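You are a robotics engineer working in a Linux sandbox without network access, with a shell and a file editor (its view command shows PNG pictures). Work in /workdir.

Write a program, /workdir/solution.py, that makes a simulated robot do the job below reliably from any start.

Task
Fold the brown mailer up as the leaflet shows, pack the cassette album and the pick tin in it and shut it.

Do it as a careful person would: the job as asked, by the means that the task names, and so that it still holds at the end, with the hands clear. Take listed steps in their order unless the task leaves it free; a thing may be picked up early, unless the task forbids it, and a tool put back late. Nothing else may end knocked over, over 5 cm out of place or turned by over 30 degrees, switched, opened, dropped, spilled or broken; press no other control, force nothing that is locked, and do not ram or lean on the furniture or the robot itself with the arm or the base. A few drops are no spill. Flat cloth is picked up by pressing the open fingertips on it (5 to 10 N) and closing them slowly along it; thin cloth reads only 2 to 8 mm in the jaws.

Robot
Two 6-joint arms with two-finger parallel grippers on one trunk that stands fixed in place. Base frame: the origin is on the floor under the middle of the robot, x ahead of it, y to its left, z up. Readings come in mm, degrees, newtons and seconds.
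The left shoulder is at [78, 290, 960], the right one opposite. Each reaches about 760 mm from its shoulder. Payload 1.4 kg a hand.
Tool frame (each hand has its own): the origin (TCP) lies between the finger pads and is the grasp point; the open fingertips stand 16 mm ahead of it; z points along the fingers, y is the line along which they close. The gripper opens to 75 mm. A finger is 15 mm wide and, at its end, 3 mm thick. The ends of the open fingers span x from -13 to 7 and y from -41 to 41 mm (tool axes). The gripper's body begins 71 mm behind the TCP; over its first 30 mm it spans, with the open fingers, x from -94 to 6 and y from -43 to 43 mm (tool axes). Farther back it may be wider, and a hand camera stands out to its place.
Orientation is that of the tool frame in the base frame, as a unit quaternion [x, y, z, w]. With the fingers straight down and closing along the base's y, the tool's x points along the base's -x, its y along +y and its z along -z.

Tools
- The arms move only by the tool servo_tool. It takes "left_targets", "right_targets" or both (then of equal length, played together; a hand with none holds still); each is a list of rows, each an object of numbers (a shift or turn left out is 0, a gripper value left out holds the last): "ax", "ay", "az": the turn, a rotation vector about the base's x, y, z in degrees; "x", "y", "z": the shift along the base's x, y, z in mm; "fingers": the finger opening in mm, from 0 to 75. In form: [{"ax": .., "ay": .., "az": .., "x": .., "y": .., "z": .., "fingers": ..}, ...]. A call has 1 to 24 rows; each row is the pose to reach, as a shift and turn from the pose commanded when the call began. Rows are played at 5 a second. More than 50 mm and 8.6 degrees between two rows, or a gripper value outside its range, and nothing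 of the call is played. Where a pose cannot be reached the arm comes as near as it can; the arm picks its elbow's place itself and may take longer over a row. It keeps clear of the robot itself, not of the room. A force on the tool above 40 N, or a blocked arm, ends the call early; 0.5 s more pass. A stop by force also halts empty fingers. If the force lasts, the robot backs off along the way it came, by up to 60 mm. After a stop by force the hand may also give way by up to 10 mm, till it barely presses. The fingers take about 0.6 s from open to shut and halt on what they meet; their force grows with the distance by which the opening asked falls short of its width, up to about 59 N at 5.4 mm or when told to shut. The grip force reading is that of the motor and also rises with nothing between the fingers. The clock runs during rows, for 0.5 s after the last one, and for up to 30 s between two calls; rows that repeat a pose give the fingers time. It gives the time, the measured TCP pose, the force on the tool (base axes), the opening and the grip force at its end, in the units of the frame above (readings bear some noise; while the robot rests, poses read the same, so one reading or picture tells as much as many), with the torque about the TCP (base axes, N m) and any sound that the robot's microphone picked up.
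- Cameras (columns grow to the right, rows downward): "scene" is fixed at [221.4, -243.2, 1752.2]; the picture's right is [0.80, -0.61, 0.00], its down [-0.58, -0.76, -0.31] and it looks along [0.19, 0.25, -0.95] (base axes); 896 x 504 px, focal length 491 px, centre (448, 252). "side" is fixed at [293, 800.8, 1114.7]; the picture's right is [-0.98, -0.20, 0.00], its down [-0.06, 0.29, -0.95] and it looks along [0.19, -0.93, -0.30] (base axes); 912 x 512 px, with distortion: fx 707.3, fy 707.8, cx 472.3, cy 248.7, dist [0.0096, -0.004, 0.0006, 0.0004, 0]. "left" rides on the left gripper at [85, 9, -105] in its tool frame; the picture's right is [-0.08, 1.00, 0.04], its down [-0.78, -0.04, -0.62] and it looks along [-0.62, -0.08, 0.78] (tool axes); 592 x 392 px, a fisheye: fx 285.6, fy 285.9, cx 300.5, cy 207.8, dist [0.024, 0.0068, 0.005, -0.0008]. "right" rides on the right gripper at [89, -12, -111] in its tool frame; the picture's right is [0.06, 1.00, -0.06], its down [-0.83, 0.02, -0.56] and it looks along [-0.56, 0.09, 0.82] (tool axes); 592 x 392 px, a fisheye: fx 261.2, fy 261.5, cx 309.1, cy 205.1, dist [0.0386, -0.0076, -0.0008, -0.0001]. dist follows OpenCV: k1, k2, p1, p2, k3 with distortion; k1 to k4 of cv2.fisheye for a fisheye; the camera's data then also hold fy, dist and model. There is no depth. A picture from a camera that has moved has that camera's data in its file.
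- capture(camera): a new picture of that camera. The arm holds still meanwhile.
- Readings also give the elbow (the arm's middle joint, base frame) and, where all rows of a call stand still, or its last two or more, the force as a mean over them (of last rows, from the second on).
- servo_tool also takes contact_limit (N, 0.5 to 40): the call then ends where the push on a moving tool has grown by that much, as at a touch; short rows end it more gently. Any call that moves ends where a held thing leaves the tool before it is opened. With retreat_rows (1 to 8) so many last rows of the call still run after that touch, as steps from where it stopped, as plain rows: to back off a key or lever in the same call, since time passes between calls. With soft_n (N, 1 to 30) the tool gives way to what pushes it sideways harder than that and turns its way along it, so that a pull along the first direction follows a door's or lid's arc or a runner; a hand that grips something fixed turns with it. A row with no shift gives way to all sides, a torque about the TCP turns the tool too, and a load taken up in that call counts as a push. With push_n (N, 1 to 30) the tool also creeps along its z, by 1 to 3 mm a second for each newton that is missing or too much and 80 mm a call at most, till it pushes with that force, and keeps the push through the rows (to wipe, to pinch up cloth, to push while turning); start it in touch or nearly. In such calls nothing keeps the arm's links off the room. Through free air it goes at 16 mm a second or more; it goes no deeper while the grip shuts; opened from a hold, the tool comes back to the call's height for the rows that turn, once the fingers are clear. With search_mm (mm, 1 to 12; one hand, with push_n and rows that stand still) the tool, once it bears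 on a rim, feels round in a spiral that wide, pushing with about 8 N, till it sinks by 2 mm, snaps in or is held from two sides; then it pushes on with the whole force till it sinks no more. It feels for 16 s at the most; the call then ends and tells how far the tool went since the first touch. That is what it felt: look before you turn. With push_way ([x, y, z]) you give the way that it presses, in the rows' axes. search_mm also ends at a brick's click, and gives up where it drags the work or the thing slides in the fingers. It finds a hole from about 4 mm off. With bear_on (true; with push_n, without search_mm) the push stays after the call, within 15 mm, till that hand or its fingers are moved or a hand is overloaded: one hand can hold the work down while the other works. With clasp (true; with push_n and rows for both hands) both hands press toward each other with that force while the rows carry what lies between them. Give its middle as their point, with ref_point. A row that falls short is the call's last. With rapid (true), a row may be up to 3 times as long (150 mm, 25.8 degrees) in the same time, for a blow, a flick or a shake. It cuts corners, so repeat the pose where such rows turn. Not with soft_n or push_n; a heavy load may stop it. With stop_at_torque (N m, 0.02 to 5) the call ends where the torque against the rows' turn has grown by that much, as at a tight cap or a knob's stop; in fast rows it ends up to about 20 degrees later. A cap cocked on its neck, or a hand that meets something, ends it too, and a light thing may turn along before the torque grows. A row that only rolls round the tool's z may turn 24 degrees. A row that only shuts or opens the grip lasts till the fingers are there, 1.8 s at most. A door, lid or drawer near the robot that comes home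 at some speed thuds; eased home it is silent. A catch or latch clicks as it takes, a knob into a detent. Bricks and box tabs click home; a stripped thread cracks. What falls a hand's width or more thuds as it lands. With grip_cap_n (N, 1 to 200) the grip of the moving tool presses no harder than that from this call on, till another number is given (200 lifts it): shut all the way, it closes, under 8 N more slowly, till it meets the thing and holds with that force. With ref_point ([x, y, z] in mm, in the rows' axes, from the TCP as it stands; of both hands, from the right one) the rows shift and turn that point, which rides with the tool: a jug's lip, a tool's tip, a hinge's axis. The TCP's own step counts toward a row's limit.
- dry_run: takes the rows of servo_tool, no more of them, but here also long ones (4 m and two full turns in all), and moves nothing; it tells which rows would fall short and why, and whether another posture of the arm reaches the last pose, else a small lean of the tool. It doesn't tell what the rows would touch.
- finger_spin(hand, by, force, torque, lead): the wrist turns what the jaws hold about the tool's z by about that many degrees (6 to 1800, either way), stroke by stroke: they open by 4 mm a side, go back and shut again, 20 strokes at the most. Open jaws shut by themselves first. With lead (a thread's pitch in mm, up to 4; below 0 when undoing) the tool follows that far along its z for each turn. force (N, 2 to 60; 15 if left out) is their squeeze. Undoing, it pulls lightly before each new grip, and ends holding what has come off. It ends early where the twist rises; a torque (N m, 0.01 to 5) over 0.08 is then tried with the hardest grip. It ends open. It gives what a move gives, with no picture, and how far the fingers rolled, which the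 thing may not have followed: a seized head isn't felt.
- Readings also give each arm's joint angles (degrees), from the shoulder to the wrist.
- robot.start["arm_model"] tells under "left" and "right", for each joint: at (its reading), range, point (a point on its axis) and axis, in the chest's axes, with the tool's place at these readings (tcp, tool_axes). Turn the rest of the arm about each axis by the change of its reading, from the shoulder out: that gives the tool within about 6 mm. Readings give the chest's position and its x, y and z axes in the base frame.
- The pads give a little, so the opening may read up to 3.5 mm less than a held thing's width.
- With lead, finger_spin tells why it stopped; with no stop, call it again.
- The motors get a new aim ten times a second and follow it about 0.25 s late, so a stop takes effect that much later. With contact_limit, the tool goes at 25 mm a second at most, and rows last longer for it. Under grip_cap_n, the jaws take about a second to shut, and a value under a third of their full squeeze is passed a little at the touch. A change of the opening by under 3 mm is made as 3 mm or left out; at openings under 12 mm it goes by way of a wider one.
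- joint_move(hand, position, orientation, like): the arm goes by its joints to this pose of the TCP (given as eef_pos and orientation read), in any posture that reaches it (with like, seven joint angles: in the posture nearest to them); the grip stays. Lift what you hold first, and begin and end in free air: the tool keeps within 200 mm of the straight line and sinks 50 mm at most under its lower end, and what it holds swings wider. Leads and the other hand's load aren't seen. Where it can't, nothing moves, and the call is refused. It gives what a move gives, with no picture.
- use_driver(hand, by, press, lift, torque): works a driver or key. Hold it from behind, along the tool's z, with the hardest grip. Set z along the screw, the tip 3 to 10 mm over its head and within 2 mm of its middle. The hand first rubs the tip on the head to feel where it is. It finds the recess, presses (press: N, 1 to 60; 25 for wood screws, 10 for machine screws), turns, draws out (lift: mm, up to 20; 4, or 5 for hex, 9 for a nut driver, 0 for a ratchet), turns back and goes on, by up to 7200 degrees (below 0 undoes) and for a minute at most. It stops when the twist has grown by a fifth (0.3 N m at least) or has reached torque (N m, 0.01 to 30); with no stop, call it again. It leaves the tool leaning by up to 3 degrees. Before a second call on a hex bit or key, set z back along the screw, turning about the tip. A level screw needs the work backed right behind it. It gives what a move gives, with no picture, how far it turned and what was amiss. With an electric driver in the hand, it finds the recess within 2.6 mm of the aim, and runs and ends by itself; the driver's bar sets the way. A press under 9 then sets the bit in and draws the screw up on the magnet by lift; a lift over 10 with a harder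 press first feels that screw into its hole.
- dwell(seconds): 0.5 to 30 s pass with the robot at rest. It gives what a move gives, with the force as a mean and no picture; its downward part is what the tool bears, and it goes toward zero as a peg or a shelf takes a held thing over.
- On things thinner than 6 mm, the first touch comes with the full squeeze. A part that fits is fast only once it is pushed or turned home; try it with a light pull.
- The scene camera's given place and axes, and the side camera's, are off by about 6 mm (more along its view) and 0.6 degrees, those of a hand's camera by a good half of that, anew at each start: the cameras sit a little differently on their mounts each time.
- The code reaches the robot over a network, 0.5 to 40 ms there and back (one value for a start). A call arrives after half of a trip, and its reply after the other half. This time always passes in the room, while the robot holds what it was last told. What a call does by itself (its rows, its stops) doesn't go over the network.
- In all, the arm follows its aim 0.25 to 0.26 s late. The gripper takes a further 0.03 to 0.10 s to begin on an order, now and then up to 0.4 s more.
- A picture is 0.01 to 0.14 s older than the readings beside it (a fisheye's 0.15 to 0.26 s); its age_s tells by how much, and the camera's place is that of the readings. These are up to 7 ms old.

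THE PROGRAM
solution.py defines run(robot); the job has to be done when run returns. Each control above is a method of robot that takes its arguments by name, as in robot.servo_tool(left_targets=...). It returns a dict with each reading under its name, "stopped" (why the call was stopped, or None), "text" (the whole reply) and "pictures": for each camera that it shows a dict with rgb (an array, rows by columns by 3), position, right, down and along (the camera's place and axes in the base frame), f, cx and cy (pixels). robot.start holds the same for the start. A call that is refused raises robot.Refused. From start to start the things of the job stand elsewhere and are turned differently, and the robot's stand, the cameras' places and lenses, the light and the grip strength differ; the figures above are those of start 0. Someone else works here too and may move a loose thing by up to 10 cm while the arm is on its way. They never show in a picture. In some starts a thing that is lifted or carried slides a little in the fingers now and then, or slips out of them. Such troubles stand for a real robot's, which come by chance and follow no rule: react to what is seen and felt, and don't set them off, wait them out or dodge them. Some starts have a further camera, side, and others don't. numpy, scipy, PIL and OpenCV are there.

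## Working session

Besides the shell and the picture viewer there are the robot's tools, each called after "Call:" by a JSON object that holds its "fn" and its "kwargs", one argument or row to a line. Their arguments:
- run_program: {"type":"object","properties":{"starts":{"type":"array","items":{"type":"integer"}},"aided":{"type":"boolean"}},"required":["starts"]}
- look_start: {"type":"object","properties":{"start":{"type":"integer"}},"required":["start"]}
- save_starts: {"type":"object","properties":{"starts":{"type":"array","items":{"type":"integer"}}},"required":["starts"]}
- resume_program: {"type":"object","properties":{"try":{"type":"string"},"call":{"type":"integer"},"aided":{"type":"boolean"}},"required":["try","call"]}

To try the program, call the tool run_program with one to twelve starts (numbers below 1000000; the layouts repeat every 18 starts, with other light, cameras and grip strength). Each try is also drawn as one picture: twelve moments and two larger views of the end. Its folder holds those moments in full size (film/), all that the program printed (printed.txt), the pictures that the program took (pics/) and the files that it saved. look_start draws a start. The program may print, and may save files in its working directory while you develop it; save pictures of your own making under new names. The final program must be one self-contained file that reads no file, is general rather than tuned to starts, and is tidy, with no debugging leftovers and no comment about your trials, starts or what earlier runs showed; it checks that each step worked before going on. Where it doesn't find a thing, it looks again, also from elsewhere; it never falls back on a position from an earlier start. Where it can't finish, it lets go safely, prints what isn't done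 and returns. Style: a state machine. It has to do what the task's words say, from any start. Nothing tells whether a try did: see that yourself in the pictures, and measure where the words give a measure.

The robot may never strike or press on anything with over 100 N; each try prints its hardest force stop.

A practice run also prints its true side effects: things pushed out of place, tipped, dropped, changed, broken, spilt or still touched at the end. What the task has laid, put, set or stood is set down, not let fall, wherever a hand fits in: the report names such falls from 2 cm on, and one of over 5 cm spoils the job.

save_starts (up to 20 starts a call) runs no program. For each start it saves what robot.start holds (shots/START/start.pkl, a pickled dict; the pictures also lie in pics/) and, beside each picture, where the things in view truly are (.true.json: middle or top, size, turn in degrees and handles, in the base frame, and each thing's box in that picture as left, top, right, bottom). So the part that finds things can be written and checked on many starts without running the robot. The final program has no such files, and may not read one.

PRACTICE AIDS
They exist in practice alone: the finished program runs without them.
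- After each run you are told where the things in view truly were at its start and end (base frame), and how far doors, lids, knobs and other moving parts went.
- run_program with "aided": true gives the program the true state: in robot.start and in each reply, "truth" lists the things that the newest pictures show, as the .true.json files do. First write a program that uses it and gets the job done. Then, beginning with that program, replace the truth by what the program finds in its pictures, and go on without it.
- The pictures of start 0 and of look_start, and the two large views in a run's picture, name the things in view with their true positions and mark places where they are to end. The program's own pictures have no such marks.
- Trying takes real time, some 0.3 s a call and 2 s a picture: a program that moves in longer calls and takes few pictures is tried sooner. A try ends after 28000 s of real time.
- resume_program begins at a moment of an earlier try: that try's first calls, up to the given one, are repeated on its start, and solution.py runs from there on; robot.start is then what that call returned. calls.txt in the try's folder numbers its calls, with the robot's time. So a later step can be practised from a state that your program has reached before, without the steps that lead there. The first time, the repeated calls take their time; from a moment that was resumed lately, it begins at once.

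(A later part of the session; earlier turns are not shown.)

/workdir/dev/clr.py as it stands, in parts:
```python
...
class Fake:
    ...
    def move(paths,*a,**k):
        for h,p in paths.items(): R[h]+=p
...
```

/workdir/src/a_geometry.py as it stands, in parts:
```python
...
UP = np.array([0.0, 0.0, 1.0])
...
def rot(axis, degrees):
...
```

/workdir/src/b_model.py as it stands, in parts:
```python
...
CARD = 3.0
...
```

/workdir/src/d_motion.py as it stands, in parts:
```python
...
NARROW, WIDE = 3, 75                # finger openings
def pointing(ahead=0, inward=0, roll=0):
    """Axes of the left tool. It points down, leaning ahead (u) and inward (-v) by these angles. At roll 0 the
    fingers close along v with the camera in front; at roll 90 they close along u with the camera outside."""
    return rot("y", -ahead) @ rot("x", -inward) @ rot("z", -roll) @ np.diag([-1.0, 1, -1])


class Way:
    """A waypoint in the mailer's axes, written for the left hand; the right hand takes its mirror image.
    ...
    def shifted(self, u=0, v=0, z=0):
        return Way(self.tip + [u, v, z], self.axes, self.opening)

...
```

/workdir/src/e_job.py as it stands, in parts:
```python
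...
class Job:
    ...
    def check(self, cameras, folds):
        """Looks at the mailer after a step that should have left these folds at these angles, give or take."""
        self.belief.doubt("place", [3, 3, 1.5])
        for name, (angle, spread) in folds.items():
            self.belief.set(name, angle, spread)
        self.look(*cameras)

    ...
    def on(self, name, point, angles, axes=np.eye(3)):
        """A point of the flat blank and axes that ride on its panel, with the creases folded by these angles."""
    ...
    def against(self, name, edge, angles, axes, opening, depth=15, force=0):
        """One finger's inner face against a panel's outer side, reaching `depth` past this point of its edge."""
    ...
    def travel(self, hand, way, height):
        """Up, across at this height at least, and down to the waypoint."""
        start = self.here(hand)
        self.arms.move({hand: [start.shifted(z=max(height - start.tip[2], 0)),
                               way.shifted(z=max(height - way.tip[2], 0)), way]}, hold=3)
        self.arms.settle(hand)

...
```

```bash
cd /workdir && cat dev/build.sh dev/last.sh; ls dev; cat dev/harness.py 2>/dev/null; cat dev/clr.py; cat dev/ed.py; cat dev/mont.py
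```

```text
#!/bin/bash
# usage: build.sh 'python statements on j' [run call]   |   build.sh final
cd /workdir
cat src/[a-z]_*.py > solution.py
[ "$1" = final ] && exit
python3 - "$@" >> solution.py <<'P'
import sys,glob,base64,zlib
print(open('dev/harness.py').read())
print('def experiment(j):\n    '+sys.argv[1].replace('\n','\n    '))
if len(sys.argv)>2:
    d=glob.glob(f'runs/{sys.argv[2]}*')[0]; n=int(sys.argv[3])
    print('RESUME=',(n,base64.b64encode(zlib.compress(open(f'{d}/cp{n:03d}.pkl','rb').read()))))
else: print('RESUME=None')
P
python3 -m py_compile solution.py
#!/bin/bash
cd /workdir; d=$(ls -d runs/* | tail -1); echo $d; cut -c1-${1:-200} $d/log.txt; ls $d/pics 2>/dev/null | grep png | sed 's/.png//' | tr '\n' ' '
armarm.pkl
build.sh
clr.py
e1.py
e2.py
e3.py
ed.py
fitk.py
fitkin.py
harness.py
last.sh
lib0.py
mk.sh
mont.py
t1.py
t2.py
t3.py
t4.py
t5.py
t6.py
t7.py
t8.py
t9.py
trk.py
vis0.py


# ---- dev harness
import pickle, json, base64, zlib, copy
np.set_printoptions(precision=1,suppress=True,linewidth=200)
_LOG=open('log.txt','w')
def log(*a): print(*a,file=_LOG,flush=True)
_AB={'front wall':'F','back wall':'B','lid':'L','tuck flap':'T'}
def _ab(n):
    n=n.replace('brown mailer ',''); return _AB.get(n) or ''.join(w[0] for w in n.split())
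def _v(a): return '('+' '.join(f'{x:.1f}' for x in a)+')'
def _i(a): return '('+' '.join(str(round(x)) for x in a)+')'
class Spy:
    def __init__(s,robot,n): s.r=robot; s.n=n; s.start=robot.start; s.Refused=robot.Refused; s.seen={}; s.T={}; s.note(robot.start); s.pics=[]
    def note(s,r):
        for t in r.get('truth',[]): s.T[_ab(t['name'])]=t
    def news(s):
        o=[]
        for k,t in s.T.items():
            x=(f"{t['now']:.0f}" if abs(t['now'])>0.5 else "0") if 'now' in t else (f"{[int(c) for c in t['centre']]}{t['yaw']:.0f}/{t['tilt']}".replace(' ','') if 'tilt' in t else '0')
            if s.seen.get(k,'0')!=x: o.append(f'{k}={x}')
            s.seen[k]=x
        return ' '.join(o)
    def __getattr__(s,name):
        def f(**k):
            s.n+=1; r=getattr(s.r,name)(**k); s.note(r)
            ex={a:b for a,b in r.items() if not a.startswith(('left','right','chest')) and a not in('text','t','truth','pictures','stops so far') and b}
            if ex: log('   !!',s.n,str(ex)[:300])
            if 'short' in r.get('text','') or 'near' in r.get('text',''): log('   ??',s.n,[l for l in r['text'].split('\n') if 'short' in l or 'near' in l][:1])
            return r
        return f
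QUIET=[]
_move=Arms.move
def _m(s,paths,*a,**k):
    import sys
    try: _move(s,paths,*a,**k)
    finally:
        o=f"{s.robot.n} {sys._getframe(1).f_code.co_name} "
        for h in paths:
            p=s.tip(h)[0]; m=s.margin(h,paths[h]); o+=f"{h[0]}{_i(p)} e{_i(p-paths[h][-1].tip)} F{_i(s.force(h))} "+(f'M{m:.0f} ' if m<3 else '')
        if not QUIET: log(o,s.robot.news())
        checkpoint()
Arms.move=_m
_take=Job.take
def _t(s,camera):
    v=_take(s,camera); r=s.robot
    pickle.dump(dict(camera=camera,picture=v.lens,joints=v.joints,values=s.belief.values,cov=s.belief.cov,truth=r.T,arms={h:(s.arms.joints(h),s.arms.readings[h+'_finger_gap']) for h in HANDS}),open(f'view{r.n:03d}.pkl','wb')); return v
Job.take=_t
_look=Job.look; _OLD={}
def _l(s,*a,**k):
    import sys
    r=_look(s,*a,**k); B=s.belief
    log(s.robot.n,'LOOK',a,_v(B['place']),' '.join(f"{_ab(n)}={B[n]:.0f}"+(f"~{B.spread(n)[0]:.0f}" if B.spread(n)[0]>2 else '') for n in FOLDS if abs(B[n]-_OLD.get(n,0))>2 or B.spread(n)[0]>3),r if np.isscalar(r) else '','|',s.robot.news()); _OLD.update({n:B[n] for n in FOLDS}); checkpoint(); return r
Job.look=_l
_TR={'front':'F','back':'B','lid':'L','tuck':'T',**{f'{h} {n}':h[0]+k for h in HANDS for n,k in(('front ear','fe'),('back ear','be'),('wing','lw'),('outer','ow'),('rim','wt'),('inner','iw'))}}
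def _aided(s,cameras,folds=None,*a,**k):
    B=s.belief; views=[s.take(c) for c in cameras]; T=s.robot.T; m=T['bm']; p=np.array([*m['centre'][:2],m['yaw']+90])
    if not hasattr(s,'gauge'): s.gauge=(B['place']-p)*[1,1,0]
    if (np.abs(B['place']-p-s.gauge)>[1.5,1.5,0.8]).any(): B.set('place',p+s.gauge,[1,1,0.4])
    else: B.doubt('place',[.5,.5,.2])
    for n in FOLDS: B.set(n,T[_TR[n]]['now'],0.5)
    for v in views:
        if v.camera in HANDS: B.set(v.name,np.zeros(6),PLAY)
    c=[len(x) for x in B.refine(views,(4,2,2))] if views else 0
    for v in views: B.drop(v.name)
    log(s.robot.n,'AID',_v(B['place']-p-s.gauge),c,s.robot.news()); checkpoint()
_check=Job.check; Job.check=_aided
def checkpoint():
    j=_JOB; st=({k:v for k,v in j.__dict__.items() if k not in('robot','arms','belief')},{k:v for k,v in j.arms.__dict__.items() if k not in('robot','belief','readings')},(j.belief.values,j.belief.cov),j.robot.T)
    pickle.dump(st,open(f'cp{j.robot.n:03d}.pkl','wb'))
def snap(*cams):
    for c in cams: _JOB.take(c)
    log(_JOB.robot.n,'snap',cams,_JOB.robot.news()); checkpoint()
def need(k,lo,hi=999):
    x=_JOB.robot.T[k]['now']
    if not lo<=x<=hi: raise Failed(f'{k}={x}')
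def run(robot):
    global _JOB
    j=_JOB=Job(Spy(robot,RESUME[0] if RESUME else 0))
    if RESUME:
        a,b,c,T=pickle.loads(zlib.decompress(base64.b64decode(RESUME[1]))); j.__dict__.update(a); j.arms.__dict__.update(b); j.belief.values,j.belief.cov=c; j.robot.T={**T,**j.robot.T}
    try: experiment(j)
    except Exception:
        import traceback; log(' | '.join(l.strip()[:150] for l in traceback.format_exc().split('\n')[-9:] if not l.startswith('    '))); snap('side' if 'side' in robot.start['pictures'] else 'scene')
    j.robot.seen={}; log('END',j.robot.news())
"""offline clearance tool: from dev.clr import *"""
import glob,json,pickle,copy,sys
exec(''.join(open(f).read() for f in sorted(glob.glob('/workdir/src/[a-z]_*.py'))))
np.set_printoptions(precision=1,suppress=True,linewidth=200)
class Fake:
    class Refused(Exception): pass
    start=pickle.load(open('/workdir/shots/0/start.pkl','rb'))
def job(place=(375,0,0),size=(96,59,57.5),table=740):
    j=Job(Fake()); B=j.belief; B.set('place',place,0); B.set('size',size,0); B.set('table',table,0)
    for h in HANDS: B.values[h+' joints'][:]=0
    return j
def truth(n):
    T={}
    for f in glob.glob(f'/workdir/shots/{n}/pics/*.true.json'):
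        for t in json.load(open(f))['things']: T[t['name'].replace('brown mailer ','')]=t
    return T
_C={}
def cloud(op):
    op=round(op)
    if op in _C: return _C[op]
    P=[];S=[]
    for s in (0,4,8,13,19,26,34,43,52,61,70,78):
        w=np.interp(s,[0,10,50,65,78],[4,13,45,62,94]); t=np.interp(s,[0,50,80],[3,18,18])
        for x in np.linspace(-w,6.5,2+int(w/10)):
            for y in(-op/2-t,-op/2,op/2,op/2+t): P.append((x,y,15.5-s)); S.append(s)
    for x in np.linspace(-94,10,10):
        for y in np.linspace(-45,45,9):
            for z in(-70,-85,-101):
                if z==-70 or abs(y)>44 or x in(-94,10): P.append((x,y,z)); S.append(100)
    for z in np.arange(-200,-100,14):
        for t in range(0,360,30): P.append((-44+31*cos(t),31*sin(t),z)); S.append(150)
    for x in(75,102):
        for y in(-22,0,22):
            for z in(-95,-125): P.append((x,y,z)); S.append(200)
    for x in range(-10,101,12): P.append((x,0,-135)); S.append(200)
    _C[op]=np.array(P,float),np.array(S); return _C[op]
def pts(way):
    P,S=cloud(way.opening); return way.tip+(P-TIP)@way.axes.T,S
AB={'F':'front','B':'back','L':'lid','T':'tuck',**{''.join(w[0] for w in n.split()):n for n in FOLDS if ' ' in n}}
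def state(j,**k):
    v={n:0.0 for n in FOLDS}; v.update({AB[a]:b for a,b in k.items()}); v.update(place=np.zeros(3),table=0,size=j.belief['size']); return place_panels(v)
def dist(P,st):
    out={'table':P[:,2]}
    for n,p in st[0].items():
        A,o=st[1][n]; q=(P-o)@A; sides=unit(np.roll(p.outline,-1,0)-p.outline); d=q[:,None,:2]-p.outline
        c=d[...,0]*sides[:,1]-d[...,1]*sides[:,0]; m=p.outline.mean(0)-p.outline[0]
        c=c*-np.sign(m[0]*sides[0,1]-m[1]*sides[0,0]); e=c.max(1); z=np.abs(q[:,2]-1.5)-1.5
        out[n]=np.hypot(np.maximum(e,0),np.maximum(z,0))
    return out
def clear(way,st,skip=10):
    """(clearance, panel, part); near the tip less room is asked for. Left-hand frame."""
    P,S=pts(way); k=S>skip; D=dist(P[k],st); best=(99,'',0)
    for n,d in D.items():
        d=d*np.maximum(1,45/S[k]); i=d.argmin()
        if d[i]<best[0]: best=(round(d[i]),n,int(S[k][i]))
    return best
def apart(wl,wr):
    from scipy.spatial import cKDTree
    return round(cKDTree(pts(wl)[0]).query(pts(wr)[0]*[1,-1,1])[0].min())
def low(way,v0=195):
    P=pts(way)[0]; P=P[P[:,1]>v0]; return round(P[:,2].min()) if len(P) else 999
def xrange_(j,ways,hand='left',y=0,yaw=0,m=2):
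    p=j.belief.values['place'].copy(); ok=[]
    for x in range(280,501,10):
        j.belief.values['place'][:]=(x,y,yaw)
        if j.arms.margin(hand,ways)>=m: ok.append(x)
    j.belief.values['place'][:]=p; return (ok[0],ok[-1]) if ok else None
def record(j,f):
    """ways that f() would play: {hand:[ways]}"""
    R={h:[] for h in HANDS}
    def move(paths,*a,**k):
        for h,p in paths.items(): R[h]+=p
    j.arms.move=move; j.arms.settle=lambda h:None; j.arms.grip=lambda h,o:2.0; j.check=lambda *a,**k:None
    j.travel=lambda h,w,z:R[h].append(w); j.here=lambda h:R[h][-1]
    f(); return R
def ball(way,hand='left'): return (way.tip+way.axes@(np.array([-64,0,-39])-TIP))*[1,SIDE[hand],1]
def gapq(ql,qr,ol=3,orr=3):
    from scipy.spatial.distance import cdist
    C=[]
    for s,q,o in((1,ql,ol),(-1,qr,orr)):
        t,A,J,_=forward(s,q); P,S=cloud(o); P=t+P[S!=150]@A.T; w=t+A@[-44,0,-120]
        X=np.array([w,(w+J[4])/2,J[4],(J[4]+J[3])/2,J[3],J[3]*.8+J[2]*.2,J[3]*.6+J[2]*.4])
        C.append((np.vstack([P,X]),np.r_[np.zeros(len(P)),[48,48,50,52,55,50,45]]))
    return round((cdist(C[0][0],C[1][0])-C[0][1][:,None]-C[1][1]).min())
def cmdq(j,hand,way):
    q=j.arms.solve(hand,way)[0]; return q+np.degrees(levers(SIDE[hand],q,mirror(hand)@way.contact)@j.arms.mailer_axes(hand)[1]@way.force/STIFFNESS)
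def gap(j,wl,wr): return gapq(cmdq(j,'left',wl),cmdq(j,'right',wr),wl.opening,wr.opening)
AB.update(rlw='right wing',llw='left wing',low='left outer',row='right outer',lwt='left rim',rwt='right rim',liw='left inner',riw='right inner')
def wrist(j,w,st):
    'clearance of the fat wrist to the mailer (left hand)'
    o,M=j.arms.mailer_axes('left'); J=(forward(1,j.arms.solve('left',w)[0])[2][3:5]-o)@M; X=np.vstack([J,J.mean(0),w.tip+w.axes@[-46,0,-135]])
    return round(min(d.min() for d in dist(X,st).values())-50)
gapq0=gapq
def armballs(s,q):
    t,A,J,sp=forward(s,q); w=t+A@[-44,0,-110]
    X=np.array([w,(w+J[4])/2,J[4],J[4]+40*sp[4],J[4]+78*sp[4],(J[4]+J[3])/2+35*sp[4],J[3],J[3]*.8+J[2]*.2,J[3]*.6+J[2]*.4])
    return X,np.array([32,32,34,36,38,36,42,40,40])
def gapq(ql,qr,ol=3,orr=3):
    from scipy.spatial.distance import cdist
    C=[]
    for s,q,o in((1,ql,ol),(-1,qr,orr)):
        t,A,J,_=forward(s,q); P,S=cloud(o); P=t+P[S!=150]@A.T; X,r=armballs(s,q)
        C.append((np.vstack([P,X]),np.r_[np.zeros(len(P)),r]))
    return round((cdist(C[0][0],C[1][0])-C[0][1][:,None]-C[1][1]).min())
def wrist(j,w,st):
    o,M=j.arms.mailer_axes('left'); X,r=armballs(1,j.arms.solve('left',w)[0])
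    return round(min((d-r).min() for d in dist((X-o)@M,st).values()))
def resumed(run,n):
    j=Job(Fake()); a,b,c,T=pickle.load(open(glob.glob(f'/workdir/runs/{run}*')[0]+f'/cp{n:03d}.pkl','rb')); j.__dict__.update(a); j.arms.__dict__.update(b); j.belief.values,j.belief.cov=c; j.T=T; return j
import re
def sub(name,new,f='/workdir/src/e_job.py'):
    """replace (or delete, or append) a method"""
    s=open(f).read()
    m=re.search(r'    def '+name+r'\(.*?(?=\n    def |\n    # ---|\n\n[A-Za-z#]|\Z)',s,re.S)
    if not m: s=s.rstrip('\n')+'\n\n'+new.strip('\n')+'\n'
    elif new: s=s[:m.start()]+new.strip('\n')+'\n'+s[m.end():]
    else: s=s[:m.start()]+s[m.end()+1:]
    open(f,'w').write(s)
def rep(a,b,f='/workdir/src/e_job.py'):
    s=open(f).read(); assert s.count(a)==1,(s.count(a),a); open(f,'w').write(s.replace(a,b))
import sys,glob,cv2,numpy as np
# mont.py run cols height names...
d=glob.glob(f'/workdir/runs/{sys.argv[1]}*')[0]; cols=int(sys.argv[2]); H=int(sys.argv[3]); ims=[]
for n in sys.argv[4:]:
    crop=None
    if ':' in n: n,c=n.split(':'); crop=list(map(int,c.split(',')))
    for f in sorted(glob.glob(f'{d}/{n}.png') or glob.glob(f'{d}/pics/{n}.png')):
        im=cv2.imread(f)
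        if crop: im=im[crop[1]:crop[3],crop[0]:crop[2]]
        im=cv2.resize(im,(int(im.shape[1]*H/im.shape[0]),H),interpolation=cv2.INTER_AREA if H<im.shape[0] else cv2.INTER_CUBIC)
        im=(255*(im/255.)**0.75).astype(np.uint8)
        cv2.putText(im,f.split('/')[-1][:-4],(4,16),0,0.5,(0,255,255),1); ims.append(im)
rows=[np.hstack(ims[i:i+cols]) for i in range(0,len(ims),cols)]; W=max(r.shape[1] for r in rows)
cv2.imwrite('/workdir/v/a.png',np.vstack([np.pad(r,((0,0),(0,W-r.shape[1]),(0,0))) for r in rows]))
```

View /workdir/start0/pics/000_scene.png

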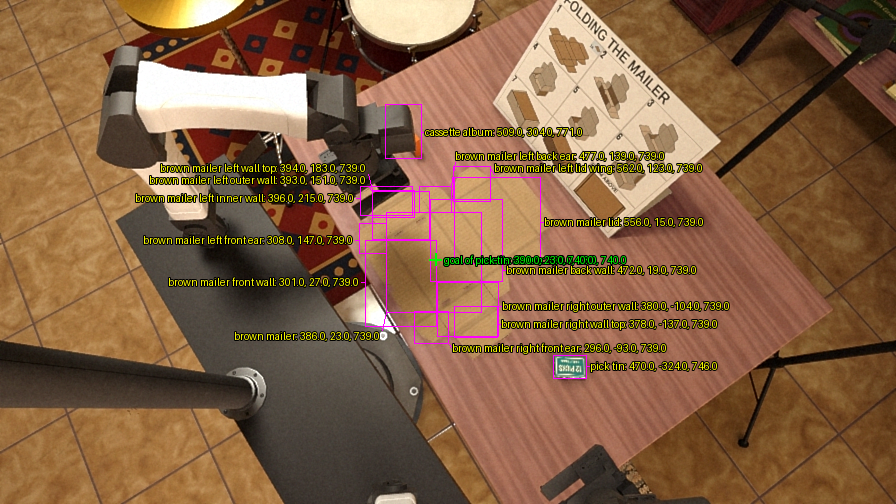

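```bash
cd /workdir && cat src/c_vision.py; dev/last.sh; cat runs/054*/log.txt | cut -c1-160 | tail -70
```

```text
# ---------------------------------------------------------------- pictures

DIRECTIONS = 8
FINGER_APEX = np.array([5.6, 1.6, 14.3])


def sample(image, pixels):
    pixels = np.asarray(pixels, np.float32)
    return cv2.remap(image, pixels[..., 0], pixels[..., 1], cv2.INTER_LINEAR, borderValue=0)


class View:
    """One picture with its lens. `joints` is given for a camera that rides on a hand."""

    def __init__(self, camera, picture, joints=None):
        self.camera, self.lens, self.joints = camera, picture, joints
        self.name = f"view {id(self)}"
        self.eye = np.array(picture["position"], float)
        self.axes = frame(picture["along"], picture["right"])
        if joints is not None:
            tcp, axes = forward(SIDE[camera], joints)[:2]
            self.eye, self.axes = (self.eye - tcp) @ axes, axes.T @ self.axes
        rgb = cv2.GaussianBlur(picture["rgb"].astype(np.float32), (0, 0), 0.7)
        self.colour = np.log(rgb + 6) @ np.float32([[0.4, 2, 0], [0.45, -2, -1.5], [0.15, 0, 1.5]])
        self.colour[..., 1:] = cv2.GaussianBlur(self.colour[..., 1:], (0, 0), 1.0)
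        light = cv2.morphologyEx(rgb.max(2), cv2.MORPH_CLOSE, np.ones((9, 9)))
        self.lit = cv2.erode((light > 0.35 * np.percentile(light, 75)).astype(np.float32), np.ones((5, 5)))

    def pose(self, values):
        """Where the camera truly is."""
        mount = values[self.camera + " camera"]
        eye, axes = self.eye + self.axes @ mount[:3], self.axes @ turn(mount[3:])
        if self.joints is None:
            return eye, axes
        tcp, tool = true_pose(self.camera, self.joints + values.get(self.name, 0), values)
        return tcp + tool @ eye, tool @ axes

    def project(self, pose, points):
        x, y, z = np.moveaxis((points - pose[0]) @ pose[1], -1, 0)
        lens, k = self.lens, self.lens.get("dist")
        if lens.get("model") == "fisheye":
            radius = np.hypot(x, y) + 1e-9
            angle = np.arctan2(radius, z)
            scale = angle * np.polyval([k[3], k[2], k[1], k[0], 1], np.minimum(angle, 1.5) ** 2) / radius
            x, y = x * scale, y * scale
        else:
            x, y = x / np.maximum(z, 1), y / np.maximum(z, 1)
            if k is not None:
                r = np.minimum(x * x + y * y, 2)
                scale = np.polyval([k[4], k[1], k[0], 1], r)
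                x, y = (x * scale + 2 * k[2] * x * y + k[3] * (r + 2 * x * x),
                        y * scale + 2 * k[3] * x * y + k[2] * (r + 2 * y * y))
        return np.stack([lens["f"] * x + lens["cx"], lens.get("fy", lens["f"]) * y + lens["cy"]], -1)

    def edge_maps(self, radius):
        """For each direction: how much more edge there is within the radius than round about."""
        gx, gy = (cv2.Sobel(self.colour, cv2.CV_32F, i, 1 - i, scale=1 / 8) for i in (1, 0))
        slopes = [np.linalg.norm(gx * cos(a) + gy * sin(a), axis=2) for a in np.arange(DIRECTIONS) * 180 / DIRECTIONS]
        disc = cv2.getStructuringElement(cv2.MORPH_ELLIPSE, (2 * radius + 1,) * 2)
        maps = []
        for i, along in enumerate(slopes):
            edge = np.maximum(slopes[i - DIRECTIONS // 2] - 1.5 * along - 0.006, 0).astype(np.float32)
            edge = cv2.GaussianBlur(cv2.dilate(edge / (edge + 0.03) * self.lit, disc), (0, 0), 0.5 + radius / 2)
            edge -= cv2.blur(edge, (31 + 4 * radius,) * 2) * self.lit
            edge[[0, -1]] = edge[:, [0, -1]] = 0
            maps.append(edge)
        return np.array(maps)

    def edge_scores(self, maps, pose, points, tangents):
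        pixels = self.project(pose, points)
        way = self.project(pose, points + tangents) - pixels
        direction = np.rint(np.arctan2(way[..., 1], way[..., 0]) * DIRECTIONS / np.pi).astype(int) % DIRECTIONS
        column, row = np.moveaxis(np.clip(np.rint(pixels), 0, np.array(maps.shape[:0:-1]) - 1).astype(int), -1, 0)
        return maps[direction, row, column]

    def match(self, values, lines, reach):
        """Finds the mailer's lines within reach of where they should be: numbers, pixels, normals."""
        pose = self.pose(values)
        points, outward, normals, kinds, _ = lines
        pixels = self.project(pose, points)
        along = unit(self.project(pose, points + np.cross(normals, outward)) - pixels)
        across = along[:, ::-1] * [1, -1]
        scale = ((self.project(pose, points + outward) - pixels) * across).sum(1)
        across *= np.sign(scale)[:, None]
        half = np.abs(((self.project(pose, points + normals * CARD / 2) - pixels) * across).sum(1))
        dark = (kinds != CUT) | ((((pose[0] - points) * outward).sum(1) > 0) & (half > 0.3))
        half = np.where(kinds == CUT, half, 2 * np.abs(scale))[:, None]
        steps = np.arange(-reach - 1, reach + 1.5, 0.5)

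        def read(image, offset):
            spots = pixels[:, None] + (steps + offset)[..., None] * across[:, None]
            return np.mean([sample(image, spots + k * along[:, None]) for k in (-3, -1, 1, 3)], 0)

        inside, outside = read(self.colour, -half - 1.5), read(self.colour, half + 1.5)
        middle = (read(self.colour, -half / 2) + read(self.colour, half / 2))[..., 0] / 2
        ridge = np.minimum(inside, outside)[..., 0] * 0.6 + (inside + outside)[..., 0] * 0.2 - middle
        step = np.linalg.norm(read(self.colour, half + 1) - read(self.colour, half - 1), axis=2) - 0.03
        strength = np.where(dark[:, None], ridge, step)
        liking = np.maximum(strength, 0) * np.exp(-0.7 * (steps / reach) ** 2)
        peaks = (strength[:, 1:-1] >= strength[:, :-2]) & (strength[:, 1:-1] > strength[:, 2:])
        i, k = np.arange(len(points)), (liking[:, 1:-1] * peaks).argmax(1) + 1
        before, best, after = strength[i, k - 1], strength[i, k], strength[i, k + 1]
        offset = steps[k] + 0.25 * (before - after) / (before - 2 * best + after - 1e-9)
        good = peaks[i, k - 1] & (best > 0.025) & (read(self.lit, 0 * half)[i, k] > 0.99)
        good &= ~hidden_by_mailer(values, pose[0], points)
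        if good.any():
            tint = inside[i, k, 1:]
            good &= np.linalg.norm(tint - np.median(tint[good], 0), axis=1) < 0.3
        return i[good], (pixels + across * offset[:, None])[good], across[good]

    def fingertips(self, opening):
        """The pixels of the two fingertips, which stand dark against the card."""
        light = cv2.resize(self.colour[..., 0], None, fx=4, fy=4, interpolation=cv2.INTER_CUBIC)
        found = []
        for s in (-1, 1):
            apex = FINGER_APEX * [1, s, 1] + [0, s * opening / 2, 0]
            pixel, root = self.project((self.eye, self.axes), np.array([apex, apex - [5, 0, 15]]))
            left, top = (4 * pixel - 100).astype(int)
            patch = light[top:top + 240, left:left + 200]
            dark = patch < np.log(np.exp(np.percentile(patch, [4, 60])).mean())
            _, labels, stats, _ = cv2.connectedComponentsWithStats(dark.astype(np.uint8))
            spots = (np.argwhere(labels == 1 + stats[1:, 4].argmax())[:, ::-1] + [left, top] - 1.5) / 4
            height = spots @ unit(pixel - root)
            found.append(spots[height > height.max() - 1.5].mean(0))
        return np.array(found)


class Belief:
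    """What is known of the arms, the cameras and the mailer: named values with their covariance."""

    def __init__(self):
        self.values, self.cov = {}, np.zeros((0, 0))
        self.random = np.random.default_rng(0)
        self.set("place", [375, 0, 0], [70, 100, 20])
        self.set("table", 740, 12)
        self.set("size", USUAL_SIZE, [5, 4, 3])
        for name in FOLDS:
            self.set(name, 0, 0)
        for camera in ("scene", "side"):
            self.set(camera + " camera", np.zeros(6), [6, 6, 12, 0.6, 0.6, 0.6])
        for hand in HANDS:
            self.set(hand + " camera", np.zeros(6), [4, 4, 6, 0.4, 0.4, 0.4])
            self.set(hand + " joints", [0] * 6 + [0, 0.25, 0, 0.6, 1, 0.4] + [0] * 6,
                     [0.8, 0.8, 0.8, 2.5, 2.5, 3] + [0, 0.2, 0.3, 0.5, 0.5, 0.5] + [10, 6, 5, 0.4, 0.5, 0])

    def __getitem__(self, name):
        value = self.values[name]
        return value[0] if len(value) == 1 else value

    def slots(self, *names):
        owners = np.array([name for name, value in self.values.items() for _ in value])
        return np.concatenate([np.flatnonzero(owners == name) for name in names])

    def drop(self, name):
        if name in self.values:
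            slots = self.slots(name)
            self.cov = np.delete(np.delete(self.cov, slots, 0), slots, 1)
            del self.values[name]

    def set(self, name, value, spread):
        self.drop(name)
        self.values[name] = np.array(value, float, ndmin=1)
        self.cov = np.pad(self.cov, (0, len(self.values[name])))
        self.doubt(name, spread)

    def doubt(self, name, spread):
        slots = self.slots(name)
        self.cov[slots, slots] += np.square(spread)

    def spread(self, name):
        return np.sqrt(np.diag(self.cov)[self.slots(name)])

    def moved(self, change):
        ends = np.cumsum([len(value) for value in self.values.values()])
        return {name: value + change[end - len(value):end] for (name, value), end in zip(self.values.items(), ends)}

    def slopes(self, function, names):
        """A function's value, and its derivatives by those of the named values that are in doubt."""
        value = function(self.values)
        slopes = np.zeros(value.shape + (len(self.cov),))
        for slot in self.slots(*names):
            if self.cov[slot, slot] > 0:
                slopes[..., slot] = (function(self.moved(0.01 * (np.arange(len(self.cov)) == slot))) - value) / 0.01
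        return value, slopes

    def seen_from(self, view, points, slopes):
        """Points of the room and their derivatives, in a camera's axes."""
        names = [name for name in (view.camera + " camera", view.camera + " joints", view.name) if name in self.values]
        pose, pose_slopes = self.slopes(lambda values: np.vstack(view.pose(values)), names)
        return ((points - pose[0]) @ pose[1:],
                pose[1:].T @ (slopes - pose_slopes[0]) + np.tensordot(points - pose[0], pose_slopes[1:], 1))

    def weigh(self, slopes, misses, noise, done):
        """The change that best explains the misses, outliers apart, and the covariance after it."""
        change = np.zeros(len(self.cov))
        for _ in range(5):
            weighted = slopes.T / (4 * (noise ** 2 + (misses - slopes @ change) ** 2))
            cov = np.linalg.solve(np.eye(len(change)) + self.cov @ (weighted @ slopes), self.cov)
            change = cov @ (weighted @ (misses + slopes @ done)) - done
        return change, (cov + cov.T) / 2

    def learn_fingertips(self, view, opening):
        def pixels(values):
            mount = values[view.camera + " camera"]
            tips = np.array([FINGER_APEX * [1, s, 1] + [0, s * opening / 2, 0] for s in (-1, 1)])
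            return view.project((view.eye + view.axes @ mount[:3], view.axes @ turn(mount[3:])), tips).ravel()

        expected, slopes = self.slopes(pixels, [view.camera + " camera"])
        misses = view.fingertips(opening).ravel() - expected
        if np.abs(misses[:2] - misses[2:]).max() < 14:
            gain = self.cov @ slopes.T @ np.linalg.inv(slopes @ self.cov @ slopes.T + np.eye(4))
            self.values, self.cov = self.moved(gain @ misses), self.cov - gain @ slopes @ self.cov

    def search(self, view, radii, count=2500):
        """Tries many states drawn from the belief, ever more closely, and takes the one that fits the edges best."""
        level = (np.zeros(3), np.eye(3))
        strengths, ways = np.linalg.eigh(self.cov)
        root = ways * np.sqrt(np.maximum(strengths, 0))
        points, outward, normals, kinds, _ = mailer_lines(self.values)
        eye, axes = view.pose(self.values)
        use = (kinds != CREASE) & ~hidden_by_mailer(self.values, eye, points)
        points, slopes = self.seen_from(view, *self.slopes(lambda v: mailer_lines(v)[0][use], SHAPE))
        tangents = np.cross(normals, outward)[use] @ axes
        slopes = slopes @ root
        angular = np.cross(slopes, (points / (points ** 2).sum(1)[:, None])[..., None], axis=1) * view.lens["f"]
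        _, sizes, modes = np.linalg.svd(angular.reshape(-1, len(root)) / np.sqrt(len(points)), full_matrices=False)
        sizes, modes = sizes[:12], modes[:12]
        slopes = (slopes @ modes.T).astype(np.float32)
        draws = self.random.normal(size=(count, 12)) * 1.2 * np.minimum(1, sizes / radii[0])
        for radius in radii:
            maps = view.edge_maps(radius)
            for _ in range(2):
                draws[-1] = 0
                scores = view.edge_scores(maps, level, points + np.tensordot(draws, slopes, (1, 2)), tangents).sum(1)
                order = np.argsort(0.15 * (draws ** 2).sum(1) - scores)
                best = draws[order[:40]]
                jitter = self.random.normal(size=(960, 12)) * np.minimum(0.4, 0.5 * radius / (sizes + 1e-9))
                draws = np.vstack([best, np.repeat(best, 24, 0) + jitter])
        change = root @ modes.T @ best[0]
        self.values = self.moved(change)
        return change

    def refine(self, views, reaches, done=0):
        """Fits all values to the lines in the views. Gives the numbers of the points that agree, view by view."""
        done = done + np.zeros(len(self.cov))
        level = (np.zeros(3), np.eye(3))
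        for reach in reaches:
            lines = mailer_lines(self.values)
            points, point_slopes = self.slopes(lambda values: mailer_lines(values)[0], SHAPE)
            slopes, misses, agreeing = [], [], []
            for view in views:
                numbers, pixels, across = view.match(self.values, lines, reach)
                seen, seen_slopes = self.seen_from(view, points[numbers], point_slopes[numbers])
                expected = view.project(level, seen)
                lens = ((view.project(level, seen[:, None] + 0.01 * np.eye(3)) - expected[:, None]) * across[:, None]).sum(2)
                slopes.append(np.einsum("ij,ijk->ik", lens / 0.01, seen_slopes))
                misses.append(((pixels - expected) * across).sum(1))
                agreeing.append(numbers[np.abs(misses[-1]) < 1.2])
            change, cov = self.weigh(np.vstack(slopes), np.concatenate(misses), max(0.6, reach / 5), done)
            self.values, done = self.moved(change), done + change
        self.cov = cov
        return agreeing

    def fit(self, views):
        """Takes in the views one by one. Gives how many points of the mailer agree with them."""
        count = 0
        for view in views:
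            if view.camera in HANDS:
                self.set(view.name, np.zeros(6), PLAY)
            count += len(self.refine([view], (6, 3, 2), self.search(view, (8, 4, 2)))[0])
            self.drop(view.name)
        return count

    def scan(self, views, names, angles):
        """How many points of the panels beyond these creases agree with the views, at each of these angles."""
        counts = []
        for angle in angles:
            values = {**self.values, **{name: np.array([angle]) for name in names}}
            lines = mailer_lines(values)
            moving = np.abs(lines[0] - mailer_lines({**values, names[0]: np.array([angle + 10])})[0]).max(1) > 0.5
            counts.append(sum(moving[view.match(values, lines, 2)[0]].sum() for view in views))
        return np.array(counts)


SHAPE = ["place", "table", "size"] + FOLDS
PLAY = [0.12, 0.12, 0.15, 0.25, 0.25, 0.25]
runs/055_start0
133 AID (0.0 0.0 0.0) 0 bm=[395,-39,739]-86/0 ca=[509,304,771]-88/0 pt=[470,-324,746]140/0 lfe=80 lwt=22 F=86 lbe=70 B=91 rfe=80 L=-1 rwt=18 rbe=77 rlw=32
134 travel r(-8 211 17) e(-2 -1 -1) F(0 0 1)  lbe=71
135 roll_side r(-4 184 36) e(2 0 2) F(-1 -1 0)  bm=[396,-39,740]-85/0 lfe=81 row=7 rwt=34 riw=6 rbe=78
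136 roll_side r(-3 146 87) e(3 10 1) F(-3 4 -4)  bm=[398,-41,748]-85/5 lfe=85 low=5 lbe=74 row=25 rwt=57 riw=9 rbe=81
137 roll_side r(-7 99 94) e(-1 -4 1) F(2 0 0)  bm=[398,-41,739]-85/0 lfe=80 low=1 lbe=70 row=6 rwt=36 riw=0 rbe=77
138 roll_side r(-11 54 88) e(-3 -1 -1) F(0 1 1)  lfe=79
139 roll_side r(-12 62 62) e(-6 3 -4) F(1 -1 -1)  
140 tuck_side r(-7 91 57) e(0 0 0) F(0 0 1)  
141 tuck_side r(-7 88 37) e(-1 1 -1) F(-1 0 1)  rlw=31
142 tuck_side r(-6 88 29) e(0 1 -1) F(0 0 1)  rfe=86
143 tuck_side r(-7 95 23) e(-1 0 0) F(-1 0 1)  
145 tuck_side r(-7 97 22) e(0 1 0) F(-1 0 1)  rfe=90
147 tuck_side r(-41 96 93) e(1 -1 1) F(1 0 -1)  rfe=80 rlw=29
148 AID (-0.1 0.3 -0.3) [131] 
149 snap ('scene',) 
END bm=[398,-41,739]-85/0 ca=[509,304,771]-88/0 pt=[470,-324,746]140/0 lfe=79 low=1 lwt=22 F=86 lbe=70 B=91 rfe=80 row=6 L=-1 rwt=36 rbe=77 rlw=29
188_right 189_scene 64 AID (-0.2 0.1 -0.0) 0 bm=[390,-38,739]-85/0 ca=[509,304,771]-88/0 pt=[470,-324,746]140/0 lfe=1 F=56 lbe=-5 B=68 rbe=-5 rlw=32
65 travel r(34 26 15) e(-1 1 0) F(0 0 1)  
66 pin r(30 27 2) e(-4 2 -1) F(-2 4 22)  
67 travel l(-82 37 39) e(-2 0 -1) F(0 0 0)  
68 sweep l(-46 41 57) e(1 4 -2) F(-3 0 1) r(28 27 1) e(-6 2 -2) F(-1 5 23)  bm=[390,-37,739]-85/0 F=87
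69 sweep l(-18 42 44) e(2 5 -4) F(-4 2 4) r(27 27 0) e(-8 2 -3) F(0 5 23)  bm=[390,-37,739]-86/0 lfe=0 F=133
70 sweep l(-5 41 33) e(4 4 1) F(-10 6 12) r(31 28 0) e(-3 3 -3) F(-1 5 24)  bm=[396,-38,739]-87/0 lfe=-39 F=150 rfe=-39
71 sweep l(-47 30 65) e(4 -7 7) F(1 0 -2) r(33 27 1) e(-2 2 -2) F(-2 6 23)  lfe=-18 F=86 rfe=-18
72 fold_front l(-82 33 110) e(2 -4 3) F(0 0 -1)  
73 unpin r(39 26 83) e(6 -1 1) F(1 0 -1)  
74 AID (-0.0 -0.1 0.1) [80] 
83 AID (0.3 0.4 0.1) [173] lbe=80 L=-1
88 AID (0.2 0.6 0.2) [98] lfe=79 F=78
96 AID (0.1 0.7 0.2) [85] low=7 lwt=38 liw=7
107 AID (0.1 -0.7 0.1) [170] bm=[396,-37,739]-87/0 low=0 lwt=22 liw=0 rbe=77
112 AID (0.3 -0.5 0.1) [111] F=74 rfe=80
117 AID (0.8 -0.7 0.1) [133] F=86
125 AID (0.9 0.4 0.3) [138] bm=[396,-38,739]-87/0 rwt=18
129 AID (-0.2 1.1 0.4) [72, 201] 
130 travel l(49 102 78) e(2 1 1) F(0 0 1)  
131 hold_ear l(30 100 37) e(-2 -1 0) F(0 0 1)  
133 hold_ear l(16 109 20) e(-5 3 -4) F(-4 2 11)  bm=[395,-39,739]-86/0 lfe=80 lbe=70 B=91
134 travel r(-11 214 15) e(-2 -2 -1) F(0 0 1)  lbe=71
135 roll_side r(-8 176 48) e(1 1 -1) F(2 2 -1)  bm=[396,-39,739]-85/0 lbe=70 row=7 rwt=36 riw=8
136 roll_side r(-10 43 67) e(-3 1 -3) F(-1 2 0)  bm=[395,-40,739]-86/0 lfe=81 low=1 lbe=71 B=92
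137 roll_side r(-11 59 63) e(-5 4 -4) F(1 -1 -1)  row=0
138 tuck_side r(-7 93 55) e(0 2 -1) F(0 0 1)  
139 tuck_side r(-3 89 39) e(3 2 1) F(-1 0 3)  rlw=25
140 tuck_side r(-6 89 29) e(0 1 0) F(-1 0 0)  rfe=86
141 tuck_side r(-6 96 22) e(0 1 -1) F(0 0 1)  riw=0
143 tuck_side r(-6 97 22) e(0 1 0) F(-1 0 1)  rfe=91
145 tuck_side r(-39 96 92) e(2 -1 1) F(1 0 0)  bm=[396,-40,739]-86/0 lfe=80 lbe=70 rfe=80
146 AID (0.0 -0.1 -0.0) [124] 
147 snap ('scene',) 
END bm=[396,-40,739]-86/0 ca=[509,304,771]-88/0 pt=[470,-324,746]140/0 lfe=80 low=1 lwt=22 F=86 lbe=70 B=92 rfe=80 L=-1 rwt=36 rbe=77 rlw=25
```

```bash
cd /workdir && python3 - <<'P'
from dev.ed import *
sub('roll_side','''
    def side_angles(self, hand):
        return [self.belief[f"{hand} {name}"] for name in ("outer", "rim", "inner")]

    def raise_side(self, hand):
        """Takes the side flap by its end and stands the outer wall up."""
        a, b, h = self.belief["size"]

        def grip(outer, inner, force=0, opening=0, depth=22):
            point = self.on("left inner", (-6, a + 2 * h + 2.5 - depth, CARD / 2), (outer, inner * 0.8, inner * 0.2))[0]
            return Way(point, rot("x", outer + inner - 90) @ pointing(20), opening, 0, rot("x", outer) @ UP * force)

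        def under(angles, *rest):
            return self.against("left inner", (-6, a + 2 * h + 2.5), angles, grip(0, 47).axes, *rest)

        first = under(self.side_angles(hand), 36, 20)
        self.travel(hand, first.shifted(v=22), 60)
        self.arms.move({hand: [first, under((5, 34, 8), 30, 22, 1.5), grip(5, 42)]}, 5, hold=2)
        self.arms.move({hand: [grip(20, 40, 3), grip(35, 35, 3), grip(50, 30, 3)]}, 8, hold=2)
        self.arms.move({hand: [grip(70, 22, 3), grip(94, 15, 3)]}, 8, hold=12)
        self.arms.move({hand: [grip(70, 20, 1), grip(48, 24)]}, 10, hold=2)
        self.arms.move({hand: [grip(48, 24, 0, 36), grip(48, 24, 0, 36, -20)]}, 15, hold=5)
        self.check([hand], {hand + " outer": (45, 8), hand + " rim": (25, 8), hand + " inner": (0, 4)})

    def roll_side(self, hand):
        a, b, h = self.belief["size"]

        def at(outer, inner, force=0, opening=30):
            axes = pointing(np.interp(outer, (50, 90), (20, 32)), np.interp(outer + inner, (70, 120), (30, 12)))
            return self.against("left inner", (-6, a + 2 * h + 2.5), (outer, inner * 0.8, inner * 0.2), axes, opening, 20, force)

        outer, rim, inner = self.side_angles(hand)
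        self.travel(hand, at(outer - 8, rim + inner).shifted(v=8), 110)
        self.arms.move({hand: [at(70, 40, 1), at(88, 55, 2)]}, 10, hold=2)
        self.arms.move({hand: [at(88, 75, 2), at(88, 92, 3), at(88, 92, 3, NARROW)]}, 10, hold=2)
''')
P
dev/build.sh 'j.check([]); j.raise_side("right"); need("row",25); j.unpin("left",80); j.check(["left"]); j.hold_ear("left"); j.check([]); j.roll_side("right"); snap("side"); need("row",70); j.tuck_side("right"); snap("scene")' 054 125
```

```text
(no output)
```

Call:
{"fn": "resume_program", "kwargs": {
  "try": "054_start0",
  "call": 125,
  "aided": true
}}

```text
start 0: the program ran to its end; ended at 341 s after 21 calls; force stops 1, the hardest at 42 N; side effects: order left back ear is still touched; order right inner is still touched; order right front ear is still touched; order left front ear is still touched; order right dust is still touched; picture: runs/056_start0/film.png
truly, at the start (base frame, mm): brown mailer middle [386.0, 23.0, 739.0], turned -93.0 degrees; cassette album middle [509.0, 304.0, 771.0], turned -88.0 degrees; brown mailer inside top [390.0, 23.0, 740.0], turned -93.0 degrees; pick tin middle [470.0, -324.0, 746.0], turned 140.0 degrees; brown mailer left front ear middle [308.0, 147.0, 739.0], turned to -0.0 degrees (shut 90.0, open 0.0); brown mailer left outer wall middle [393.0, 151.0, 739.0], turned to -0.0 degrees (shut 90.0, open 0.0); brown mailer left wall top middle [394.0, 183.0, 739.0], turned to 0.0 degrees (shut 90.0, open 0.0); brown mailer front wall middle [301.0, 27.0, 739.0], turned to 0.0 degrees (shut 90.0, open 0.0); brown mailer left inner wall middle [396.0, 215.0, 739.0], turned to 0.0 degrees (shut 90.0, open 0.0); brown mailer left back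 ear middle [477.0, 139.0, 739.0], turned to 0.0 degrees (shut 90.0, open 0.0); brown mailer back wall middle [472.0, 19.0, 739.0], turned to -0.0 degrees (shut 90.0, open 0.0); brown mailer right front ear middle [296.0, -93.0, 739.0], turned to -0.0 degrees (shut 90.0, open 0.0); brown mailer right outer wall middle [380.0, -104.0, 739.0], turned to -0.0 degrees (shut 90.0, open 0.0); brown mailer left lid wing middle [562.0, 123.0, 739.0], turned to 0.0 degrees (shut 90.0, open 0.0); brown mailer lid middle [556.0, 15.0, 739.0], turned to -0.0 degrees (shut 90.0, open 0.0); brown mailer right wall top middle [378.0, -137.0, 739.0], turned to 0.0 degrees (shut 90.0, open 0.0)
truly, at the end (base frame, mm): brown mailer middle [392.0, -34.0, 739.0], turned -91.0 degrees; cassette album middle [509.0, 304.0, 771.0], turned -88.0 degrees; brown mailer inside top [396.0, -34.0, 741.0], turned -91.0 degrees; pick tin middle [470.0, -324.0, 746.0], turned 140.0 degrees; brown mailer right wall top middle [390.0, -174.0, 783.0], turned to 46.4 degrees (shut 90.0, open 0.0); brown mailer left back ear middle [425.0, 66.0, 766.0], turned to 77.0 degrees (shut 90.0, open 0.0); brown mailer right inner wall middle [390.0, -170.0, 815.0], turned to 5.7 degrees (shut 90.0, open 0.0); brown mailer right outer wall middle [390.0, -153.0, 760.0], turned to 44.4 degrees (shut 90.0, open 0.0); brown mailer left outer wall middle [394.0, 94.0, 739.0], turned to 0.1 degrees (shut 90.0, open 0.0); brown mailer right front ear middle [353.0, -133.0, 771.0], turned to 78.1 degrees (shut 90.0, open 0.0); brown mailer left front ear middle [357.0, 61.0, 771.0], turned to 92.5 degrees (shut 90.0, open 0.0); brown mailer right back ear middle [421.0, -130.0, 766.0], turned to 88.2 degrees (shut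 90.0, open 0.0); brown mailer left wall top middle [395.0, 126.0, 741.0], turned to 22.0 degrees (shut 90.0, open 0.0); brown mailer right lid wing middle [430.0, -138.0, 853.0], turned to 37.5 degrees (shut 90.0, open 0.0); brown mailer left inner wall middle [395.0, 156.0, 753.0], turned to 0.1 degrees (shut 90.0, open 0.0); brown mailer left lid wing middle [447.0, 74.0, 854.0], turned to 0.1 degrees (shut 90.0, open 0.0)
truly, parts that move: brown mailer left front ear turns from 90 (shut) to 0 (open) degrees: -0 at the start, -39.4 to 141 on the way, 92.5 at the end; brown mailer left outer wall turns from 90 (shut) to 0 (open) degrees: -0 at the start, -0 to 7.2 on the way, 0.1 at the end; brown mailer left wall top turns from 90 (shut) to 0 (open) degrees: 0 at the start, 0 to 48.3 on the way, 22 at the end; brown mailer front wall turns from 90 (shut) to 0 (open) degrees: 0 at the start, 0 to 149.7 on the way, 82.4 at the end; brown mailer left inner wall turns from 90 (shut) to 0 (open) degrees: 0 at the start, 0 to 13.9 on the way, 0.1 at the end; brown mailer left back ear turns from 90 (shut) to 0 (open) degrees: 0 at the start, -4.6 to 142 on the way, 77 at the end; brown mailer back wall turns from 90 (shut) to 0 (open) degrees: -0 at the start, -0 to 91.1 on the way, 91.1 at the end; brown mailer right front ear turns from 90 (shut) to 0 (open) degrees: -0 at the start, -39.4 to 143.3 on the way, 78.1 at the end
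```

```bash
cd /workdir && dev/last.sh
```

```text
runs/056_start0
125 AID (0.9 0.4 0.3) 0 bm=[396,-38,739]-87/0 ca=[509,304,771]-88/0 pt=[470,-324,746]140/0 lfe=79 lwt=22 F=86 lbe=80 B=68 rfe=80 L=-1 rwt=18 rbe=77 rlw=32
126 travel r(-7 213 18) e(-1 1 -1) F(-1 0 1)  
127 raise_side r(-6 183 38) e(0 -2 3) F(-1 -2 0)  row=12 rwt=29 riw=5
128 raise_side r(-4 136 89) e(2 -8 3) F(1 -1 -5)  bm=[397,-38,739]-86/0 F=83 rfe=84 row=60 rwt=18 riw=0
129 raise_side r(-5 83 98) e(1 2 0) F(0 6 -5)  bm=[398,-42,741]-86/1 low=1 F=82 rfe=107 row=92 riw=-2 rbe=96
130 raise_side r(-8 151 83) e(-2 1 0) F(4 0 -1)  bm=[396,-44,739]-88/0 rfe=81 row=53 riw=1 rbe=77
131 raise_side r(-4 163 125) e(2 -1 2) F(0 0 -1)  rfe=80 row=49
132 AID (-0.1 -0.5 -0.0) [93] 
133 unpin l(8 44 85) e(6 -5 3) F(0 0 -1)  
134 AID (-0.5 0.3 -0.2) [67] 
135 travel l(51 103 79) e(3 1 1) F(0 0 1)  
136 hold_ear l(31 100 37) e(-1 -2 -1) F(0 0 1)  
138 hold_ear l(15 108 21) e(-6 2 -3) F(-1 3 18)  bm=[394,-47,740]-86/0 lbe=68 B=91 row=46
138 AID (0.0 0.0 0.0) 0 
139 travel r(-9 166 78) e(0 0 0) F(0 0 0)  bm=[395,-47,739]-86/0 lbe=69 rbe=88
140 roll_side r(-13 71 87) e(-5 16 -5) F(-2 6 6)  bm=[394,-41,739]-88/0 lfe=85 lbe=73 rfe=90 row=90 rwt=12 riw=-6 rbe=90 rlw=91
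141 roll_side r(-9 81 61) e(-3 23 -5) F(-1 2 6)  bm=[394,-34,739]-90/0 lfe=90 lbe=76 rwt=8 riw=-12 rlw=78
142 snap ('side',) 
143 tuck_side r(-8 92 56) e(-1 2 -1) F(-1 0 1)  bm=[392,-34,739]-91/0 lfe=92 lbe=77 rfe=84 row=64 rwt=20 riw=1 rbe=89 rlw=48
144 tuck_side r(-10 104 39) e(-4 17 1) F(-4 4 13)  rfe=80 row=47 rwt=39 riw=8 rbe=88 rlw=45
   !! 145 {'stopped': 'stopped in row 4 (right hand): the force on the tool passed its limit at 42 N (the readings are from after the stop); the commanded pose is now the measured one', 'stopped in ro
145 tuck_side r(-10 114 37) e(-4 26 8) F(-8 2 37)  low=0 rfe=78 row=44 rwt=47 riw=6 rlw=37
File "solution.py", line 649, in move | File "solution.py", line 680, in play | <run_path>.Failed: a move was stopped: stopped in row 4 (right hand): the force on the tool passed its limit at 42 N (th
146 snap ('scene',) rwt=46 rlw=38
END bm=[392,-34,739]-91/0 ca=[509,304,771]-88/0 pt=[470,-324,746]140/0 lfe=92 lwt=22 F=82 lbe=77 B=91 rfe=78 row=44 L=-1 rwt=46 riw=6 rbe=88 rlw=38
162_right 171_right 173_left 182_side 186_scene 
```

```bash
cd /workdir
python3 - <<'P'
from dev.ed import *
sub('raise_side','')
sub('roll_side','''
    def roll_side(self, hand):
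        """Takes the side flap by its end, stands the outer wall up and pushes the rest over till it is level."""
        a, b, h = self.belief["size"]

        def grip(outer, inner, force=0):
            point = self.on("left inner", (-6, a + 2 * h - 18, CARD / 2), (outer, inner * 0.8, inner * 0.2))[0]
            return Way(point, rot("x", outer + inner - 90) @ pointing(20), 0, 0, rot("x", outer) @ UP * force)

        def under(angles, *rest):
            return self.against("left inner", (-6, a + 2 * h + 2.5), angles, grip(0, 47).axes, *rest)

        def over(inner, force, opening=24):
            axes = pointing(*(np.interp(inner, (20, 75), keys) for keys in ((20, 32), (-15, 5))))
            return self.against("left inner", (-6, a + 2 * h + 2.5), (88, inner * 0.7, inner * 0.3), axes, opening, 20, force)

        first = under(self.side_angles(hand), 36, 20)
        self.travel(hand, first.shifted(v=22), 60)
        self.arms.move({hand: [first, under((5, 34, 8), 30, 20, 1.5), grip(5, 42)]}, 5, hold=2)
        self.arms.move({hand: [grip(20, 40, 2), grip(50, 30, 2), grip(70, 24, 2), grip(88, 20, 2)]}, 8, hold=5)
        self.arms.move({hand: [over(24, 2), over(55, 2.5)]}, 8, hold=2)
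        self.arms.move({hand: [over(75, 3), over(92, 3), over(92, 3, NARROW)]}, 8, hold=2)
''')
P
dev/build.sh 'j.check([]); j.roll_side("right"); need("row",70); need("rwt",40); j.unpin("left",80); j.check(["left"]); j.hold_ear("left"); j.check([]); snap("side"); need("row",70); j.tuck_side("right"); snap("scene")' 054 125
```

```text
(no output)
```

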